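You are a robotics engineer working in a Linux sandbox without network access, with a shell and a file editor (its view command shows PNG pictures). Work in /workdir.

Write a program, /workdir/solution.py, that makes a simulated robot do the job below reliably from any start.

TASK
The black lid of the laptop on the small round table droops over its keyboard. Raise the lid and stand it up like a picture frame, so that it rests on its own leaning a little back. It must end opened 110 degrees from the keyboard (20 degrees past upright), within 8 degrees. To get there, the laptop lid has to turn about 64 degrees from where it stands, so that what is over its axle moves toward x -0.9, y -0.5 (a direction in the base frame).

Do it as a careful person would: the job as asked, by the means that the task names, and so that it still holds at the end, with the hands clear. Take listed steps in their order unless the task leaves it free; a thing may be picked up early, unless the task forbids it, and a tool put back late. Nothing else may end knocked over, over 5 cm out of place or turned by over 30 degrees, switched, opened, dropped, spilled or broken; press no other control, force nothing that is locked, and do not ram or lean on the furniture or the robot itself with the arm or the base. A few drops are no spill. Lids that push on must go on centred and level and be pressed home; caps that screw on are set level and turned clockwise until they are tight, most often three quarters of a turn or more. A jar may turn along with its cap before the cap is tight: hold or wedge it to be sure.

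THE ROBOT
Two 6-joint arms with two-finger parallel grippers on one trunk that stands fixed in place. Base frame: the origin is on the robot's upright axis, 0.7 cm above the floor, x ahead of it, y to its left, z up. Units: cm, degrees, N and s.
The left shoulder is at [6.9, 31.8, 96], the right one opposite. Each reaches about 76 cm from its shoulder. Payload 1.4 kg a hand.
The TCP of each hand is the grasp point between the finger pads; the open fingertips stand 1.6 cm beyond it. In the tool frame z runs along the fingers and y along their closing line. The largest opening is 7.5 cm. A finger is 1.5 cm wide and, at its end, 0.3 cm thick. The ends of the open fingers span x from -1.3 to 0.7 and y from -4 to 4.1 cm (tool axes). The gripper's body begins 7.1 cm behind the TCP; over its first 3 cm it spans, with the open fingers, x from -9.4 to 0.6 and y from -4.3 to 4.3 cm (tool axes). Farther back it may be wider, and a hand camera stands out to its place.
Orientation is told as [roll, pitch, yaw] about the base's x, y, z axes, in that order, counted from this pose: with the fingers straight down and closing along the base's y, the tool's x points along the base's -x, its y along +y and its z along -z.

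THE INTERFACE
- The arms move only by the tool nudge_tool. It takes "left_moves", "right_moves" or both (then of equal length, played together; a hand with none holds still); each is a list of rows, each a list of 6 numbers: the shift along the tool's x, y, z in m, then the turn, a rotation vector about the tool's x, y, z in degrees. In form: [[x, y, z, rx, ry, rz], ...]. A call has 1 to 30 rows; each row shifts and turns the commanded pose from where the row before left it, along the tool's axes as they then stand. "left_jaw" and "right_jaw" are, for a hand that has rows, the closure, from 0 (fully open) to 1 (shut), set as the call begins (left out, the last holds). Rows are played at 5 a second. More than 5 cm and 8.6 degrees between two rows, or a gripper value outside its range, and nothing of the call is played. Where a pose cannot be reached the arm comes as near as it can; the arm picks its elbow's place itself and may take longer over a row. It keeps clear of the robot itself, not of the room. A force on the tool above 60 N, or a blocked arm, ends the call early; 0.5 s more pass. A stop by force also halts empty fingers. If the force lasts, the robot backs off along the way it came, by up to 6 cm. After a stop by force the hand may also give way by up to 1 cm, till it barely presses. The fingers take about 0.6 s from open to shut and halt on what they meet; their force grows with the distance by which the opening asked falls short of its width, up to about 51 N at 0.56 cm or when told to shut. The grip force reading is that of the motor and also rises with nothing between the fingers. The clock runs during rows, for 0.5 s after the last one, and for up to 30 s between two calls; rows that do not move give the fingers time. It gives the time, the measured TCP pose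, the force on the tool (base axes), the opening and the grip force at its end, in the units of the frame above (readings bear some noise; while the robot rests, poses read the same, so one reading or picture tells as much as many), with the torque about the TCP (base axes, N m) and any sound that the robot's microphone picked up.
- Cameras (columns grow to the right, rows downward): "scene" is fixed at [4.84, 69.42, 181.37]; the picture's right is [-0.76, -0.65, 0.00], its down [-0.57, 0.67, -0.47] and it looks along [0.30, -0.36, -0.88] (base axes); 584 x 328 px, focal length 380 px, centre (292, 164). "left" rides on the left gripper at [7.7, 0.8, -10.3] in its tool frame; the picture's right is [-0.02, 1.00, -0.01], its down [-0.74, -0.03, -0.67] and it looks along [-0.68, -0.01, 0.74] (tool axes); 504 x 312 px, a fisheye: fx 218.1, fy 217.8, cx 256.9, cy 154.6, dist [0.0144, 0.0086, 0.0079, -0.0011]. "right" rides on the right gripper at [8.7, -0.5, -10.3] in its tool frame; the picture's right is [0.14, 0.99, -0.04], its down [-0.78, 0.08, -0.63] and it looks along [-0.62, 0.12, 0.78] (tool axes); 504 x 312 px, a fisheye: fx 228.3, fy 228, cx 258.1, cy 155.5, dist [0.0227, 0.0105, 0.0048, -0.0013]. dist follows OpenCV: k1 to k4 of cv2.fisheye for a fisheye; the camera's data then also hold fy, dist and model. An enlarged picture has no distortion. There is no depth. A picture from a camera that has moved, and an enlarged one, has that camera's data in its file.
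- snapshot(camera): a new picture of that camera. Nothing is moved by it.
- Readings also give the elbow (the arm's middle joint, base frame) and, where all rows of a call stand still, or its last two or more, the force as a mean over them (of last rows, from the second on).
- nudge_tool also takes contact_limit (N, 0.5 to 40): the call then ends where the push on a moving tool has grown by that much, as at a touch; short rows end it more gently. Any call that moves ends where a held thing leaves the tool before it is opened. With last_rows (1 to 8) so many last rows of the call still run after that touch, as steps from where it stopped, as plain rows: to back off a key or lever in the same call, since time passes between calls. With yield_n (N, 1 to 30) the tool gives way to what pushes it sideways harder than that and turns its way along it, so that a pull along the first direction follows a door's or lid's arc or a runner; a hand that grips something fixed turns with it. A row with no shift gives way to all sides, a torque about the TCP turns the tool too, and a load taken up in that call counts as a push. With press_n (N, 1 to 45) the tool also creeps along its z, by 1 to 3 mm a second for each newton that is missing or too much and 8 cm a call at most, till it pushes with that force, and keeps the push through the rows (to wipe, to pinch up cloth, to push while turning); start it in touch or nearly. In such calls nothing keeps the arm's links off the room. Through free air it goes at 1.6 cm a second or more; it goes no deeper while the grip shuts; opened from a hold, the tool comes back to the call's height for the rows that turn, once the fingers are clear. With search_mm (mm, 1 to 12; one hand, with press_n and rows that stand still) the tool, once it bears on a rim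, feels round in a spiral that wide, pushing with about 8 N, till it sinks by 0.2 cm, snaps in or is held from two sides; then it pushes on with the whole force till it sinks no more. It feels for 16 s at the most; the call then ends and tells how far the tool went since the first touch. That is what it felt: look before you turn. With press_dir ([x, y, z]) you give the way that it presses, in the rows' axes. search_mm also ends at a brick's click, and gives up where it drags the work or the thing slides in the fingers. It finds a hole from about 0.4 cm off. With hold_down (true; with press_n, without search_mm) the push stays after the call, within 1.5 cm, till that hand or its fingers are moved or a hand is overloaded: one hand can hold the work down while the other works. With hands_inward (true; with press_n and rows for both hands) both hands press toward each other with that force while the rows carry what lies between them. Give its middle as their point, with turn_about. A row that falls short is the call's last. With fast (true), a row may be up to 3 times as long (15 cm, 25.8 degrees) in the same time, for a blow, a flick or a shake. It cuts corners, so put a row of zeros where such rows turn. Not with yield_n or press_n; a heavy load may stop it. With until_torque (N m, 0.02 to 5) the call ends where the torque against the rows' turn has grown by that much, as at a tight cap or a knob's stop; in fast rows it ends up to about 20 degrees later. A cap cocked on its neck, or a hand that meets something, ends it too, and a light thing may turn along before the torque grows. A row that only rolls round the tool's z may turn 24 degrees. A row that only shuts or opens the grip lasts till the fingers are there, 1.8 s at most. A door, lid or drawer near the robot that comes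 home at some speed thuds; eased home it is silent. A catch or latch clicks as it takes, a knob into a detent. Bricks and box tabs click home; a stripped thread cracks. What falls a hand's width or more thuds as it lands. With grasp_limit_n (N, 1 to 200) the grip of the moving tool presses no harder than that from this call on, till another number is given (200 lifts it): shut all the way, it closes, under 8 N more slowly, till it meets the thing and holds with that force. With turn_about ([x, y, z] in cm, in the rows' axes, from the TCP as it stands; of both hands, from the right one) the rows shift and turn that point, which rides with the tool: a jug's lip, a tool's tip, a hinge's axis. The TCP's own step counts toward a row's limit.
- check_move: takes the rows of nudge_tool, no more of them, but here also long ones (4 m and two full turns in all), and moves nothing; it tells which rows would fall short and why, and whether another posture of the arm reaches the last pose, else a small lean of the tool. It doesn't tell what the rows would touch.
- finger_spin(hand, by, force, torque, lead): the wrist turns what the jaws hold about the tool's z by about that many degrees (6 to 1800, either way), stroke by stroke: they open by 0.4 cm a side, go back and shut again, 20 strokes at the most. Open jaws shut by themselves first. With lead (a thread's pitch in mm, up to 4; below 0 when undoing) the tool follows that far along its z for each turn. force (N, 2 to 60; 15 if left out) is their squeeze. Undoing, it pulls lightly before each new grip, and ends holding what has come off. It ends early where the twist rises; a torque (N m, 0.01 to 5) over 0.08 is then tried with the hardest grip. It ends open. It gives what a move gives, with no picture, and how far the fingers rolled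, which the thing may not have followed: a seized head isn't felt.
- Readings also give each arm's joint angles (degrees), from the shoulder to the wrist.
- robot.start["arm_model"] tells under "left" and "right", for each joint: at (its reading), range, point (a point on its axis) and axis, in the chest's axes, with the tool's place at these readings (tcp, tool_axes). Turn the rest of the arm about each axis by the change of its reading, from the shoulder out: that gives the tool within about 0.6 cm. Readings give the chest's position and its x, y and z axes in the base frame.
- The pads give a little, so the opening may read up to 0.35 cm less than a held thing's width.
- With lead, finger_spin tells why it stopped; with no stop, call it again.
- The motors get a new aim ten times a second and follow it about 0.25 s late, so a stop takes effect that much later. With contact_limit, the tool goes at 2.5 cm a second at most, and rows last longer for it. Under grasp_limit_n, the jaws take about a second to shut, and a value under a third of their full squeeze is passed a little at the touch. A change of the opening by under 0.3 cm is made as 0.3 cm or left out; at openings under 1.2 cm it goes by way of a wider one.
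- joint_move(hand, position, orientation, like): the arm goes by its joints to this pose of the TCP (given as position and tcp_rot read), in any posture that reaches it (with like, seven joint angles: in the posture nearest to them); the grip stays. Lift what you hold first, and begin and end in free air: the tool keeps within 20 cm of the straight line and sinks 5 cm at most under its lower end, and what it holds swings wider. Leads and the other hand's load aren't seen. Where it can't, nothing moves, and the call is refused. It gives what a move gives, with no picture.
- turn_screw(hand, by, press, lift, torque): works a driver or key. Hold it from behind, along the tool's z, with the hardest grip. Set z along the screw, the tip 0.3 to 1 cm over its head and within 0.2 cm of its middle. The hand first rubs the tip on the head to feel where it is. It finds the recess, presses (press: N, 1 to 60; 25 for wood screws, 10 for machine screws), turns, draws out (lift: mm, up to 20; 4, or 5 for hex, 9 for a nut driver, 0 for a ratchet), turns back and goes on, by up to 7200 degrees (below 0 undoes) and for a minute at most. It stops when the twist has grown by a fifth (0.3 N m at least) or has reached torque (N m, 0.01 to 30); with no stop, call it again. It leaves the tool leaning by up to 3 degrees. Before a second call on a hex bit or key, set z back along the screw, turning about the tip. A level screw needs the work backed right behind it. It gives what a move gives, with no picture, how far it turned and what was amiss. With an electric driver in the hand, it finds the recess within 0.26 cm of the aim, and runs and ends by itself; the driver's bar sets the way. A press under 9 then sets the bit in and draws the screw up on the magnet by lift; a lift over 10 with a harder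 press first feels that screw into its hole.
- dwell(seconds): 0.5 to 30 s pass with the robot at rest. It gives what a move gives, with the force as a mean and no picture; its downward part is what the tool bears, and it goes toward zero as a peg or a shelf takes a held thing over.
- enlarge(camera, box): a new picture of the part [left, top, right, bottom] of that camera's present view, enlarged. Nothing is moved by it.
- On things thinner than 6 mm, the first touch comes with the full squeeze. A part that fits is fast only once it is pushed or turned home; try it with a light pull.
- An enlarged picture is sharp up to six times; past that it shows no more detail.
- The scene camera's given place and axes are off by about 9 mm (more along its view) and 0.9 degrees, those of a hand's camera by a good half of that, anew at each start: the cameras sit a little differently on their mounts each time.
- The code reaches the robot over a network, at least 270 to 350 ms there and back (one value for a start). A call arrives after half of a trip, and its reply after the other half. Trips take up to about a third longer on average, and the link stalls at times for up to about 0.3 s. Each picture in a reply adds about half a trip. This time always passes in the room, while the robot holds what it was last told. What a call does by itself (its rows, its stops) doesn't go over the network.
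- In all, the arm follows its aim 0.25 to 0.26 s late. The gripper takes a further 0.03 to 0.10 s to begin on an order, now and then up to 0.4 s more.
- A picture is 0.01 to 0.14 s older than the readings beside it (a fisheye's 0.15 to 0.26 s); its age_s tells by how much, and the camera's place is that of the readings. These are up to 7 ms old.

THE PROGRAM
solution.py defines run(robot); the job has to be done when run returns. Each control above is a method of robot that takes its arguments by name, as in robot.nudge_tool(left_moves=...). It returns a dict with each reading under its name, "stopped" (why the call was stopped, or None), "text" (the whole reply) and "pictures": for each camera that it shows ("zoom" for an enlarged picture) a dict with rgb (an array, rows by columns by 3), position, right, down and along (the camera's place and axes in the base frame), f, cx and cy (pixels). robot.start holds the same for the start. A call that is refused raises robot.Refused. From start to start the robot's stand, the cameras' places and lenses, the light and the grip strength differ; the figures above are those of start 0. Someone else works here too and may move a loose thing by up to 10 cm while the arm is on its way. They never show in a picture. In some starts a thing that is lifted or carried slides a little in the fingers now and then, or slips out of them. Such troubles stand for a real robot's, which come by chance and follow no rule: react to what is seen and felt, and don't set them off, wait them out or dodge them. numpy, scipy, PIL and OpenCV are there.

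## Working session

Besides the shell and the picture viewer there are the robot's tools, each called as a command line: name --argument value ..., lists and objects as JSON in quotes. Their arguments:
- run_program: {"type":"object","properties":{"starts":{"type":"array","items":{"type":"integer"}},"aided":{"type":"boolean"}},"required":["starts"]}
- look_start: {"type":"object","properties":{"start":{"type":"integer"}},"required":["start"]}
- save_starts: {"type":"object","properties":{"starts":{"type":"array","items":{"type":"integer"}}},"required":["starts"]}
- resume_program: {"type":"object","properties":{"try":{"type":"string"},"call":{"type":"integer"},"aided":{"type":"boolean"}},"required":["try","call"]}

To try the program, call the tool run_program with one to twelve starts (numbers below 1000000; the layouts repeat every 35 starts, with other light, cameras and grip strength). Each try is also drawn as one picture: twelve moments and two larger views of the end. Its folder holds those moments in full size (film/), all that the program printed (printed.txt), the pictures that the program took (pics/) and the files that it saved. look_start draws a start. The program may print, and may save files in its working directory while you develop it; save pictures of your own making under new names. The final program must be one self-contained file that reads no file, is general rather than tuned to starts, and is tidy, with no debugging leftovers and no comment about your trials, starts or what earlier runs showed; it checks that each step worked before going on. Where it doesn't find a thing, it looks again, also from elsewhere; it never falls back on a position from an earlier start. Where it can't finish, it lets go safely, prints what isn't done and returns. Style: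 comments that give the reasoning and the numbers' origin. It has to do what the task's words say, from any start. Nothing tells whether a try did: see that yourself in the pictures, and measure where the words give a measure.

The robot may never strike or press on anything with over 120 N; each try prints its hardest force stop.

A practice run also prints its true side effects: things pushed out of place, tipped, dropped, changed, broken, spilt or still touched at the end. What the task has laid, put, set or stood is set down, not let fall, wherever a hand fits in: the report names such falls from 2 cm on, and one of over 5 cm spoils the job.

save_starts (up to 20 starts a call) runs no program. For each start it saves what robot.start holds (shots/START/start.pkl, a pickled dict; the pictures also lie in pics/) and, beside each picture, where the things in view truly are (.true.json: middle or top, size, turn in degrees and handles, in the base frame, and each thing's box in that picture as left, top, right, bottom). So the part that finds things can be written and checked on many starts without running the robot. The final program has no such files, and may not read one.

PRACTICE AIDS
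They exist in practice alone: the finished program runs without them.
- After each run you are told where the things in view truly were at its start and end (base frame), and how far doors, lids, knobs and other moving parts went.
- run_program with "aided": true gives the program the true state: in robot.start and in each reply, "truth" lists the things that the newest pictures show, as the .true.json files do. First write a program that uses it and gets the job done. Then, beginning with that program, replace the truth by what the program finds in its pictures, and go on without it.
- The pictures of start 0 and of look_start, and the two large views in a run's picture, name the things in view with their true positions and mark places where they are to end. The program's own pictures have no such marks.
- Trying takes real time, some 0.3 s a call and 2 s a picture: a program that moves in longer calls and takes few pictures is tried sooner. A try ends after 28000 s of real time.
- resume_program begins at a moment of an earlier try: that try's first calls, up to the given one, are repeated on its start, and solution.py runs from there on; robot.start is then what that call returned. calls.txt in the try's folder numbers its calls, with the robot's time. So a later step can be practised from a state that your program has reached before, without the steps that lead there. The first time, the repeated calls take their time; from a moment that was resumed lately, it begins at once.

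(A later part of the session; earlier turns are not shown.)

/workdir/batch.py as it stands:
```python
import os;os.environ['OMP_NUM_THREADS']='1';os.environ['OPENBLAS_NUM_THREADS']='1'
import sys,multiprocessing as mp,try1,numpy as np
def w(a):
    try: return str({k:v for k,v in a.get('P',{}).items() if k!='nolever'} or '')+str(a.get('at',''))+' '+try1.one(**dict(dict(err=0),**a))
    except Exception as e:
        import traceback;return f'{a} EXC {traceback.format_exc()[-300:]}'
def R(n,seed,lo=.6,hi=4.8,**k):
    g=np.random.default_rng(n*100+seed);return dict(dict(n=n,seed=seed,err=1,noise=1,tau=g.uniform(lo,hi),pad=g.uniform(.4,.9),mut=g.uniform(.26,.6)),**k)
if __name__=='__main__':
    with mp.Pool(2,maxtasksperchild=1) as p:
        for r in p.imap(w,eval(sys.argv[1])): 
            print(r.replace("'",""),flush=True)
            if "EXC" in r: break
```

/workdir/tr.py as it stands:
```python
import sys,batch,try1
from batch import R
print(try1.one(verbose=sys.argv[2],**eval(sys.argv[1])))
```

```bash
cd /workdir; ls; wc -l core.py job.py aided.py sim.py try1.py tr.py batch.py; cat core.py
```

```text
__pycache__
aided.py
an1.py
an2.py
an3.py
batch.py
core.py
core_hook.py
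core_old.py
core_v3.py
core_v4.py
exp1.py
exp2.py
exp3.py
exp4.py
exp5.py
exp6.py
geo.py
job.py
job_hook.py
job_old.py
job_ratchet.py
job_v3.py
job_v4.py
kin.py
lever.py
lib.py
pics
rect.py
replay.py
runs
sheet.py
shots
sim.py
solution.py
st10.py
st11.py
st12.py
st13.py
st14.py
st15.py
st16.py
st17.py
st18.py
st19.py
st4.py
st5.py
st6.py
st7.py
st8.py
st9.py
start0
study1.py
study2.py
study3.py
t.py
tab.py
tr.py
try1.py
  231 core.py
  224 job.py
   35 aided.py
  129 sim.py
   18 try1.py
    3 tr.py
   13 batch.py
  653 total
import numpy as np
from scipy.optimize import least_squares
from scipy.spatial.transform import Rotation

UP = np.array([0., 0., 1.])
JOINTS = [0, 1, 3, 4, 5, 6]
STIFFNESS = np.array([80., 80., 80., 10., 10., 10.])
FLEX = 0.075
MAX_STRAIN = 37.5
LID_LENGTH, HALF_WIDTH, SCREEN, BACK = 22.3, 14.8, 0.13, 0.83
GOAL = 110.


def turn(axis, angle):
    x, y, z = axis
    k = np.array([[0, -z, y], [z, 0, -x], [-y, x, 0]])
    return np.eye(3) + np.sin(angle) * k + (1 - np.cos(angle)) * k @ k


def degrees_of(rotation):
    return Rotation.from_matrix(rotation).as_rotvec(degrees=True)


def lid_axes(angle):
    c, s = np.cos(np.radians(angle)), np.sin(np.radians(angle))
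    return np.array([c, 0, s]), np.array([-s, 0, c])


class Laptop:
    def __init__(self, hinge, yaw, angle):
        self.hinge, self.yaw, self.angle = np.array(hinge, float), yaw, angle
        self.axes = turn(UP, np.radians(yaw))

    def world(self, p):
        return self.hinge + np.asarray(p) @ self.axes.T

    def local(self, p):
        return (np.asarray(p) - self.hinge) @ self.axes


def box_distance(points, low, high):
    beyond = np.maximum(low - points, points - high)
    return np.linalg.norm(np.maximum(beyond, 0), axis=1) + np.minimum(beyond.max(axis=1), 0)


class Arm:
    def __init__(self, start, side):
        self.side, self.mirror = side, -1 if side == 'left' else 1
        model = start['arm_model'][side]
        chest, axes = np.array(start['chest position']), np.array(start['chest axes'])
        self.at = np.array(model['at'])[JOINTS]
        self.points = np.array(model['point'])[JOINTS] @ axes + chest
        self.axes = np.array(model['axis'])[JOINTS] @ axes
        self.axes /= np.linalg.norm(self.axes, axis=1)[:, None]
        self.tcp = np.array(model['tcp']) @ axes + chest
        self.tool = Rotation.from_matrix((np.array(model['tool_axes']) @ axes).T).as_matrix()
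        self.low, self.high = np.array(model['range'])[JOINTS].T + [[8], [-8]]
        self.low[2] = 24
        self.high[3] -= 10
        self.high[5] += 5
        self.aim = self.at.copy()
        self.read(start)

    def read(self, reply):
        self.joints = np.array(reply[self.side + '_joint angles'])[JOINTS]
        self.width = reply[self.side + '_width']
        self.force = np.array(reply[self.side + '_contact_force'])
        self.torque = np.array(reply[self.side + '_wrist_torque'])

    def chain(self, q):
        rot, shift, points, axes = np.eye(3), np.zeros(3), [], []
        for point, axis, angle in zip(self.points, self.axes, np.radians(q - self.at)):
            points.append(rot @ point + shift)
            axes.append(rot @ axis)
            step = turn(axis, angle)
            shift, rot = shift + rot @ (point - step @ point), rot @ step
        return rot @ self.tcp + shift, rot @ self.tool, np.array(points), np.array(axes)

    def pose(self, q):
        return self.chain(q)[:2]

    def balls(self, q, opening):
        p, r, points, _ = self.chain(q)
        hand = [[x, side * (opening / 2 + y), z, radius] for side in (1, -1)
                for x, y, z, radius in ([0, 0, 1, .8], [-1.5, 0, -2.5, 2], [-1.5, 1.4, -7, 2.5], [-7.5, 1.4, -7, 2.5])]
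        hand = np.array(hand + [[-4.5, 0, -12, 3.5], [-4.5, 0, -17, 3.5], [4, 0, -12, 1], [9, 0, -11.8, 2.5]])
        links = np.vstack([np.linspace(points[2], points[3], 5), (points[3] + points[4]) / 2])
        return np.vstack([p + hand[:, :3] @ r.T, links]), np.r_[hand[:, 3], [4] * 6]

    def bent(self):
        return self.joints - FLEX * (self.aim - self.joints)

    def solve(self, errors, seed, hold=0.01):
        fit = least_squares(lambda q: np.r_[errors(q), hold * (q - seed)], np.clip(seed, self.low + .1, self.high - .1),
                            bounds=(self.low, self.high), xtol=1e-4, ftol=1e-4)
        return fit.x

    def reach(self, point, rot, seed, on_tool=(0, 0, 0)):
        def errors(q):
            p, r = self.pose(q)
            return np.r_[p + r @ on_tool - point, 0.1 * degrees_of(rot.T @ r)]
        return self.solve(errors, seed, 0.001)

    def shifted(self, q, shift):
        p, r = self.pose(q)
        return self.reach(p + shift, r, q)

    def lead(self, q, point, force, moment=(0, 0, 0)):
        _, _, points, axes = self.chain(q)
        torques = np.sum(axes * (np.cross((point - points) / 100, force) + moment), axis=1)
        return np.degrees(torques / STIFFNESS) * (1 + FLEX)

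    def strain(self, q):
        (p0, r0), (p1, r1) = self.pose(self.joints), self.pose(q)
        return np.linalg.norm(p1 - p0) + np.linalg.norm(degrees_of(r0.T @ r1)) / 2

    def share(self, q, lead):
        return next((scale for scale in np.linspace(1, 0, 41) if self.strain(q + scale * lead) <= MAX_STRAIN), 0.)

    def went_slack(self):
        lead = (self.aim - self.joints)[1]
        borne = -self.lead(self.joints, self.pose(self.joints)[0], self.force, self.torque)[1]
        return lead > 7 and borne < .3 * lead

    def capped(self, q, lead):
        return q + self.share(q, lead) * lead


class Halted(Exception):
    pass


class Rig:
    def __init__(self, robot):
        self.robot = robot
        self.left, self.right = Arm(robot.start, 'left'), Arm(robot.start, 'right')

    def move(self, goals, jaws=None, step=3., wait=0, **options):
        count = 1
        while True:
            paths = {arm: [arm.pose(arm.aim + (q - arm.aim) * k / count) for k in range(count + 1)] for arm, q in goals.items()}
            rows = {arm: [[*(r0.T @ (p1 - p0) / 100), *degrees_of(r0.T @ r1)] for (p0, r0), (p1, r1) in zip(path, path[1:])]
                    for arm, path in paths.items()}
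            every = np.vstack(list(rows.values()))
            longest = max(100 * np.linalg.norm(every[:, :3], axis=1).max(), np.linalg.norm(every[:, 3:], axis=1).max() / 2.2)
            if longest <= step:
                break
            count = max(count + 1, int(count * longest / step))
        for arm, opening in (jaws or {}).items():
            options[arm.side + '_jaw'] = float(np.clip(1 - opening / 7.5, 0, 1))
        for first in range(0, count + wait, 30):
            moves = {arm.side + '_moves': np.array(r + [[0.] * 6] * wait)[first:first + 30].tolist() for arm, r in rows.items()}
            reply = self.robot.nudge_tool(**moves, **options)
            for arm in (self.left, self.right):
                arm.read(reply)
            if reply['stopped']:
                break
        for arm, q in goals.items():
            arm.aim = q
        if reply['stopped'] or any(arm.went_slack() for arm in goals):
            for arm in goals:
                arm.aim = arm.joints + np.clip(FLEX * (arm.aim - arm.joints), -2, 2)
            raise Halted(reply['stopped'] or 'the arms went slack')


# ---------------------------------------------------------------- hand shape
def lower_tip(opening):
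    return np.array([0.7, -opening / 2 - 0.25, 1.6])


# stage, opening, yaw, pitch, roll
LEVER = np.array([[0, 0, 74, 26, 68], [2, 0, 76, 36, 32], [3, 0, 82, 39, 13], [4, 4, 85, 39, 12], [5, 7.5, 86, 39, 11], [6, 7.5, 88, 42, 2]])


def lever_pose(arm, laptop, stage, spot, seed):
    opening, yaw, pitch, roll = (np.interp(stage, LEVER[:, 0], column) for column in LEVER.T[1:])
    wanted = pointing(laptop, yaw, pitch, roll)

    def errors(q):
        p, r = arm.pose(q)
        return np.r_[2 * (p + r @ lower_tip(opening) - laptop.world(spot)), 30 * (r[2, 1] - wanted[2, 1]),
                     [5, 5, 10] * (r[:, 2] - wanted[:, 2]), 3 * max(0, 2.4 - (r @ ([9, 0, -11.8] - lower_tip(opening)))[2])]
    return arm.solve(errors, seed, 0.002), opening


P = dict(depth=3.5, cone=17, j4=56, pinch=9)


def pad_normal(arm, rot):
    return rot[:, 1] * arm.mirror


def skew_of(arm, rot, laptop, angle):
    along, normal = lid_axes(angle)
    pad = pad_normal(arm, rot) @ laptop.axes
    return np.degrees(np.arctan2(-pad @ along, pad @ normal))


def bite(arm, skew, shut=0):
    skew = np.radians(np.clip(skew, 5, 76))
    depth = min(P['depth'], 7.5 / np.tan(skew) - .7 / np.sin(skew))
    opening = 7.5 + shut * (depth * np.tan(skew) + .7 / np.cos(skew) - 7.5)
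    return np.array([-.3, -arm.mirror * opening / 2, 1.6 - depth])


def hook_pose(arm, laptop, angle, across, seed=np.array([25, 65, 30, 50, 88, -65.]), shut=0, wrist=56, least=15):
    along, normal = lid_axes(angle)
    edge = LID_LENGTH * along + SCREEN * normal + [0, across, 0]

    def errors(q):
        p, r = arm.pose(q)
        skew = skew_of(arm, r, laptop, angle)
        off = laptop.local(p + r @ bite(arm, skew, shut)) - edge
        return np.r_[[10, 2, 10] * off, 30 * r[:, 1] @ laptop.axes[:, 1],
                     .05 * (skew - least), 3 * r[:, 2] @ laptop.axes[:, 1], .5 * max(0, q[3] - wrist)]
    q = arm.solve(errors, seed)
    return q, skew_of(arm, arm.pose(q)[1], laptop, angle)


def pointing(laptop, yaw, pitch, roll):
    down = Rotation.from_euler('ZYZ', [laptop.yaw + yaw, 90 + pitch, roll], degrees=True)
    return down.as_matrix()


def camera_pose(arm, eye, target, seed):
    def errors(q):
        p, r = arm.pose(q)
        camera = p + r @ [8.2, 0, -10.3]
        sight = (target - camera) @ r
        return np.r_[.3 * (camera - eye), 40 * (sight / np.linalg.norm(sight) - [-.36, 0, .93]), 5 * r[2, 1]]
    return arm.solve(errors, seed)
```

```bash
cd /workdir; cat job.py; cat aided.py
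```

```text
from core import *
LOG=lambda *a,**k:None
SPOT=np.array([14.5,-11,0])
TIP=np.array([0,0,1.6])
MIDDLE=np.array([11.5,0,0])
HOOK_SEED=dict(left=np.array([30,65,30,50,88,100.]),right=np.array([20,65,30,50,90,-60.]))
WAY_IN=([-4,-14,11],[-2,-10,4.5],[-.5,-4,3],[0,0,1.7])
P.update(across=-8,ts=2.0,hmax=27,aim=36,c0=.55,c1=.45,near=61,dmax=7,heavy=99,shut=52,lev2=54,reach=73)
class Job(Rig):
    def views(self,laptop):
        qr=camera_pose(self.right,laptop.world([0,-42,30]),laptop.world([9,-4,6]),np.array([10,45,70,10,40,-20.]))
        ql=camera_pose(self.left,self.home.world([-30,22,38]),laptop.world([6,0,8]),np.array([20,20,70,50,90,0.]))
        return {self.right:qr,self.left:ql}
    def travel(self,arm,goal,opening):
        laptop=self.laptop;along,normal=lid_axes(laptop.angle);other=self.left if arm is self.right else self.right
        others,sizes=other.balls(other.joints,other.width)
        def room(q):
            centres,radii=arm.balls(q,max(opening,arm.width));local=laptop.local(centres);beside=self.home.local(centres)
            return np.min([box_distance(np.c_[local@along,local[:,1],local@normal],[0,-HALF_WIDTH,0],[LID_LENGTH,HALF_WIDTH,BACK]),local[:,2],box_distance(centres,[-12,-36,0],[12,36,102]),
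                box_distance(beside,[2,16,0],[40,60,34]),box_distance(beside,[-16,16,0],[40,60,9]),
                (np.linalg.norm(centres[:,None]-others,axis=2)-sizes).min(axis=1)]-radii)
        start=arm.aim;need=min(3,room(start)-.3,room(goal)-.3)
        def clear(a,b): return all(room(q)>need for q in np.linspace(a,b,2+int(np.abs(b-a).max()/4)))
        spread=np.random.default_rng(0).normal(size=(600,6))*np.linspace(0,1,600)[:,None]**.5*[30,40,50,50,40,40]
        outward,inward=[start],[goal]
        for q in np.clip((start+goal)/2+spread,arm.low,arm.high):
            pairs=[]
            if clear(q,start): outward.append(q);pairs+=[(q,b) for b in inward]
            if clear(q,goal): inward.append(q);pairs+=[(a,q) for a in outward]
            way=next((pair for pair in pairs if clear(*pair)),None)
            if way:
                for q in (*way,goal):
                    if q is not arm.aim: self.move({arm:q},{arm:opening})
                return
        raise Halted('no clear way')
    def stop_pose(self,arm,laptop,p):
        return arm.reach(laptop.world(p),pointing(laptop,20*arm.mirror,30,90),np.array([35,60,90,-30,97,85.*arm.mirror]),TIP)
    def tip(self,laptop):
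        p,r=self.right.pose(self.right.bent())
        return laptop.local(p+r@lower_tip(self.right.width))
    def press(self,laptop,q,force,opening=0):
        p,r=self.right.pose(q)
        return self.right.capped(q,self.right.lead(q,p+r@lower_tip(opening),laptop.axes@force))
    def seat(self,laptop,stage=0,lift=0):
        return lever_pose(self.right,laptop,stage,self.spot+lift*UP,np.array([5,70,45,20,45,25.]))[0]
    def enter(self,laptop):
        left,right=self.left,self.right;self.spot=SPOT
        q=self.seat(laptop)
        way=[right.shifted(q,laptop.axes@d) for d in WAY_IN]
        self.travel(right,way[0],0)
        self.move({right:way[1]},step=2)
        self.look('near')
        self.move({right:way[2]},step=2)
        self.move({right:way[3]},step=1.5)
        self.move({right:self.press(laptop,q,[0,0,-10])},step=1.5,wait=1)
        self.spot=np.r_[SPOT[:2],self.tip(laptop)[2]]
        LOG(self,'seated',z=self.spot[2]*10,f=self.tip(laptop)[0]*10)
    def lever(self,laptop):
        left,right,spot=self.left,self.right,self.spot
        self.travel(left,self.stop_pose(left,laptop,[-4,-10,4]),0)
        for z in (0,-2.5): self.move({left:self.stop_pose(left,laptop,[-2.5,-10,z])},step=1.5)
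        stop=self.stop_pose(left,laptop,[0,-10,-1.4]);rear=laptop.world([0,-10,-1.4]);peak=0
        def stroke(stages):
            nonlocal peak
            heave,trim=0.,np.zeros(3);k=waited=0;q=self.seat(laptop,stages[0])
            while waited<12:
                q,opening=lever_pose(right,laptop,stages[k],spot,q)
                on_tool=[-9.4,max(4.3,opening/2+2.8),-7]
                p,r=right.pose(q);tip,heel=p+r@lower_tip(opening),p+r@on_tool
                f,_,z=laptop.local(heel);normal=laptop.axes@[-z,0,f]/np.hypot(f,z)
                trim[2]=-12-.7*heave
                lead=right.lead(q,tip,laptop.axes@trim)+right.lead(q,heel,heave*normal);share=right.share(q,lead);heave*=share
                self.move({right:q+share*lead,left:stop+left.lead(stop,rear,laptop.axes@[max(2,.85*heave-4),0,-4])},{right:opening},step=1.5,wait=1,grasp_limit_n=200)
                p,r=right.pose(right.bent());lag=(heel-p-r@on_tool)@normal;off=self.tip(laptop)-spot
                LOG(self,'lever',s=stages[k]*100,heave=heave,sh=share*100,lag=lag*10,f=off[0]*10,h=off[1]*10,z=off[2]*10)
                peak=max(peak,heave)
                heave=max(0,heave+np.clip(3*lag,-4,3))
                if stages[k]>1: trim=np.clip(trim-.5*(off-[1.3*lag,0,0]),-6,6)
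                waited+=1 if share==1 else 4
                if off[2]>1.2 or heave>P['hmax'] or k==len(stages)-1 and lag<.5: break
                if lag<.8 and k<len(stages)-1: k,waited=k+1,0
            return stages[k]
        first=np.interp(laptop.angle,[46,54,62],[1.6,2.8,3.6])
        self.move({right:self.seat(laptop,min(first,3),.7),left:stop},step=2)
        stage=stroke(np.r_[6:first:-.2][::-1])
        self.move({right:self.press(laptop,self.seat(laptop,max(2,stage-1.5)),[0,0,-4],6),left:self.stop_pose(left,laptop,[-2.5,-10,0])},step=2)
        self.move({right:self.seat(laptop,2,1.5),left:self.stop_pose(left,laptop,[-5,-10,4])},{right:0},step=2)
        self.move({right:self.seat(laptop,lift=1.5)},step=2)
        return stage<5.5
    def leave(self,laptop):
        for d in ([0,-3,3],[-2,-15,10]): self.move({self.right:self.right.shifted(self.seat(laptop),laptop.axes@d)},step=2)
        self.travel(self.right,self.views(laptop)[self.right],0)
    def straddle(self,arm,laptop,across,**shape):
        q,skew=hook_pose(arm,laptop,laptop.angle,across,**shape)
        r=arm.pose(q)[1];pad=pad_normal(arm,r)
        self.travel(arm,arm.shifted(q,-2*pad-8*r[:,2]+2*UP),7.5)
        self.look('hook')
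        self.move({arm:arm.shifted(q,-2*pad-3*r[:,2])},step=2)
        self.move({arm:arm.shifted(q,-2*pad+.5*r[:,2])},step=1.5)
        if skew>55: self.move({arm:arm.shifted(q,-.7*pad+1.2*r[:,2]-1.5*UP)},step=1.5)
        return q,skew
    def unhook(self,arm,shut=0):
        q=arm.bent();r=arm.pose(q)[1];side=-pad_normal(arm,r)*2*(1-shut)
        self.move({arm:q},step=2,grasp_limit_n=8)
        self.move({arm:arm.shifted(q,side-1*r[:,2])},{arm:7.5},step=2,wait=2,grasp_limit_n=200)
        self.move({arm:arm.shifted(q,side-8*r[:,2]+2*UP)},step=2);LOG(self,'off')
    def release(self,laptop):
        self.move({self.right:self.press(laptop,self.seat(laptop),[0,0,-2])},step=2)
        self.move({self.right:self.seat(laptop,lift=1.5)})
    def drag(self,arm,laptop,way,across,held):
        q,skew=self.straddle(arm,laptop,across,wrist=62);pad=bite(arm,skew)
        pull,extra,done,rise,trail,d=2.,0.,0.,0,[],0
        for k in range(30):
            there=Laptop(laptop.world([-d,-.05*d,0]),laptop.yaw,laptop.angle)
            q,skew=hook_pose(arm,there,laptop.angle,across,q,wrist=62)
            q=arm.shifted(q,arm.pose(q)[1]@(bite(arm,skew)-pad+[0,0,1]));p,r=arm.pose(q)
            goals={arm:arm.capped(q,arm.lead(q,p+r@pad,laptop.axes@[-pull,0,-3-.3*pull-extra*(not held)]))}
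            if held: goals[self.right]=self.press(there,self.seat(there),[-2*(k>0),0,min(-4,13*across/(across+11))-extra])
            self.move(goals,step=1.2,wait=int(not k))
            p,r=arm.pose(arm.bent());f,_,z=laptop.local(p+r@pad)
            if not k: level,front=z,f
            gain,done,rise=front-f-done,front-f,z-level;LOG(self,'drag',d=done*10,s=skew,H=pull,D=extra,rise=rise*10)
            trail=trail*int(rise>.5)+[goals]
            if abs(rise)>2.5 or done>way-.5: break
            extra=np.clip(extra+np.clip(6*(rise-.4),-.5,4),0,22)
            pull=np.clip(pull+np.clip(2*(d-done-.3),-2,2),2,12);d=min(d+1.2*(rise<.8 or extra==22),done+3)
        self.look('dragged')
        for goals in trail[-2::-1] if rise>1.2 else []: self.move(goals,step=1.2)
        self.unhook(arm)
        if held: self.release(there)
        return there
    def pull(self,laptop,goal,sparing):
        left,right=self.left,self.right;across=P['across'];hinge_axis=-laptop.axes[:,1]
        angle=laptop.angle;seat=self.seat(laptop)
        q,skew=self.straddle(left,laptop,across);r=left.pose(q)[1]
        self.move({right:self.press(laptop,seat,[2,0,-26])},step=1.5)
        def felt():
            p,r=left.pose(left.bent());f,_,z=laptop.local(p+r@[-.3,left.width/2,bite(left,skew)[2]])
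            return np.degrees(np.arctan2(z,f)),np.hypot(f,z)
        self.move({left:q+left.lead(q,left.pose(q)[0],4*pad_normal(left,r)+3*r[:,2])},step=1.5,wait=1)
        first=radius=felt()[1];LOG(self,'straddled',skew=skew,est=felt()[0],r=first*10)
        torque=stuck=0;shut=0
        if angle>90: goal+=felt()[0]-angle
        for k in range(60):
            wanted=min(4,goal+1-angle)
            step=wanted*np.interp(skew,[40,65],[1,.25])
            if shut or torque>P['ts'] and skew<P['shut'] and angle<85: shut=min(1,shut+.25)
            q,skew=hook_pose(left,laptop,angle+step,across,q,shut,P['j4'])
            along,normal=lid_axes(angle+step);p,r=left.pose(q);pad=bite(left,skew,shut);span=np.hypot(2*pad[1],1.6-pad[2])/100
            near=np.clip(np.interp(skew,[35,55,68],[P['c0'],P['c1'],0])*(torque-1.5)/span,3,40)*(shut==1)
            force=(torque-near*span)*100/LID_LENGTH
            for cone in range(P['cone'],36,3):
                inward=2+max((force+near+3)*np.tan(np.radians(skew+step-cone)),.7*force)+np.clip(6*(radius-first),0,6)
                if shut<1: inward=min(inward,(force+3)*np.tan(np.radians(min(80,skew+10))))
                push=force*normal-inward*along
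                lead=left.lead(q,p+r@pad,laptop.axes@push,near*span*hinge_axis);share=left.share(q,lead)
                if share==1: break
            grip=((force+2*near)*np.cos(np.radians(skew))+inward*np.sin(np.radians(skew)))/2
            hold=self.press(laptop,seat,[np.clip(-.45*push[0]+2,0,7.5),0,-30])
            self.move({left:q+share*lead,right:hold},{left:0 if shut==1 else 2*pad[1]},step=1.5,wait=1,grasp_limit_n=float(max(8,grip)) if shut==1 else 200)
            before,(angle,radius)=angle,felt()
            LOG(self,'pull',c=cone,j4=left.aim[3],s=skew,T=torque*10,I=inward,F=force,Q=near,est=angle,r=radius*10,z=10*(self.tip(laptop)-self.spot)[2])
            if k%8==0: self.look('pulling')
            torque=np.clip(share*torque+np.clip(.16*(.8*wanted-angle+before),-.55,.15 if 0<shut<1 else .55),0,6.5)
            stuck=stuck+1 if angle-before<.5 and (share<1 or torque==6.5) else 0
            if goal-angle<1 or stuck>=3 or abs(radius-LID_LENGTH)>3.5 or sparing and torque>np.interp(skew,[45,52,70],[7,3.3,2.2]): break
        self.unhook(left,shut)
        self.release(laptop)
        return goal-angle>8
    def restore(self,laptop,home):
        left=self.left;shape=dict(wrist=70,least=0)
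        q,skew=self.straddle(left,laptop,0,**shape)
        q,skew=hook_pose(left,laptop,laptop.angle,0,q,1,**shape)
        self.move({left:q},{left:3},step=1.5)
        self.move({left:q},{left:0},wait=5,grasp_limit_n=35);LOG(self,'pinched',s=skew)
        end=np.r_[home.world([-1.5,-.5,0])[:2],laptop.hinge[2]];way=end-laptop.hinge;push=4*way/np.linalg.norm(way)
        for share in np.linspace(0,1,2+int(np.linalg.norm(way)/3))[1:]:
            there=Laptop(laptop.hinge+share*way,laptop.yaw+share*(home.yaw-laptop.yaw),laptop.angle)
            q,skew=hook_pose(left,there,laptop.angle,0,q,1,**shape)
            self.move({left:q+left.lead(q,there.hinge+8*UP,push)},step=.8);LOG(self,'restoring',s=skew)
        self.laptop=there
        self.unhook(left,1)
def run(robot,look):
    job=Job(robot);left,right=job.left,job.right
    job.look=lambda tag:look(job,tag)
    job.home=job.laptop=laptop=job.look('start')
    for arm,q in job.views(laptop).items(): job.travel(arm,q,0)
    job.home=job.laptop=home=laptop=job.look('views')
    def again(tag):
        job.laptop=job.look('off')
        job.travel(left,job.views(job.laptop)[left],0);LOG(job,tag);job.laptop=job.look('between');return job.laptop
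    def drawn(): return MIDDLE[0]-home.local(laptop.world(MIDDLE))[0]
    def skew(across=P['across'],wrist=56,arm=left): return hook_pose(arm,laptop,laptop.angle,across,wrist=wrist)[1]
    def beyond(): return np.linalg.norm(laptop.world(SPOT)-right.points[1])-P['reach']
    for k in range(5):
        if beyond()<0: break
        job.drag(left,laptop,min(8,1.2*beyond()+2),np.clip((home.yaw-8-laptop.yaw)/3,-3,3),False);laptop=again('Bdrew%d'%k)
    if beyond()>1: raise Halted('out of reach')
    job.enter(laptop);stiff=levered=False;drags=0
    for k in range(P.get('tries',9)):
        if laptop.angle>GOAL-4.5: break
        way=min(11.5-drawn(),(skew()-P['aim'])/2.5)
        if not levered and skew()>(P['lev2'] if stiff else 48) and laptop.angle<64:
            stiff|=job.lever(laptop);laptop=again('levered%d'%drags);levered=True
        elif (stiff or skew()>72) and way>2.5 and drags<4:
            steer=np.clip((home.yaw-laptop.yaw)/3,-2,2)
            across=next((h for h,most in ((-4+2*steer,62),(-2,68),(0,72),(2,76)) if skew(h,62)<most),None)
            if across is not None: job.drag(left,laptop,min(way,7-across),across,True)
            else:
                job.leave(laptop)
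                across=next((h for h in (steer,-3) if skew(h,62,right)<77),-6)
                job.laptop=job.drag(right,laptop,min(way,7+across/2),across,False)
                job.travel(right,job.views(job.laptop)[right],0)
                laptop=again('Rdrew');job.enter(laptop)
            laptop=again('drew%d'%drags);levered=drawn()<9;drags+=1
        elif skew()<78:
            stiff|=job.pull(laptop,GOAL,way>2.5 and drags<4);laptop=again('pulled%d'%drags)
        else: break
    job.leave(laptop)
    job.laptop=laptop=job.look('end');LOG(job,'open')
    for k in range(5):
        if drawn()<3: break
        job.restore(laptop,home);laptop=again('back')
    LOG(job,'end')
import sys; sys.path.insert(0,'/workdir')
import pickle, numpy as np, job, core
from lib import truth, lidframe
def run(robot):
    data=[];first={};lines=[];short=[];forces=[]
    def look(j,tag):
        got=None
        if tag=='start': rs=[robot.start]
        else: rs=[robot.snapshot(camera=c) for c in {'near':['right','left'],'hook':['left']}.get(tag,['scene','left','right'])]
        for r in rs:
            got=truth(r,'laptop lid') or got
        data.append(dict(tag=tag,pics={c:p for r in rs for c,p in r['pictures'].items()},lid=got,joints=(j.left.joints,j.right.joints),aims=(j.left.aim,j.right.aim),widths=(j.left.width,j.right.width),things=[r.get('truth') for r in rs]))
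        pickle.dump(data,open('data.pkl','wb'))
        if not got: return None
        O,f,h,th=lidframe(got);L=core.Laptop(O,np.degrees(np.arctan2(f[1],f[0])),th);first.setdefault('L',L)
        d=first['L'].local(O);s=f'{tag} th {th:.1f} d({d[0]:.1f} {d[1]:.1f}) yaw {L.yaw-first["L"].yaw:.1f}'
        lines.append(s)
        if tag in('between','end'):short.append(s)
        return L
    def log(j,tag,**k):
        if tag=='pull':forces.append(k['T'])
        lines.append(tag+' '+' '.join('%s %.0f'%x for x in k.items())+' w%.1f %.1f'%(j.left.width,j.right.width)+f' F {j.left.force.round(0)} {j.right.force.round(0)}')
    job.LOG=log;moves=[];old=core.Rig.move
    class Spy:
        def __getattr__(s,n): return getattr(robot,n)
        def nudge_tool(s,**kw):
            r=robot.nudge_tool(**kw);moves[-1]['calls'].append((kw,{k:v for k,v in r.items() if k not in('pictures','truth')}));return r
    def move(self,goals,*a,**k):
        self.robot=Spy();moves.append(dict(before={x.side:(x.aim.copy(),x.joints.copy()) for x in(self.left,self.right)},goals={x.side:q for x,q in goals.items()},calls=[],line=len(lines)));return old(self,goals,*a,**k)
    core.Rig.move=move
    try: job.run(robot,look)
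    except core.Halted as x: print('HALTED',x)
    finally:
        pickle.dump((({k:v for k,v in robot.start.items() if k!='pictures'}),moves),open('moves.pkl','wb'))
        print('T',np.round(np.median(forces or [0])),'|'.join(short));open('log.txt','w').write('\n'.join(lines)+'\n')
```

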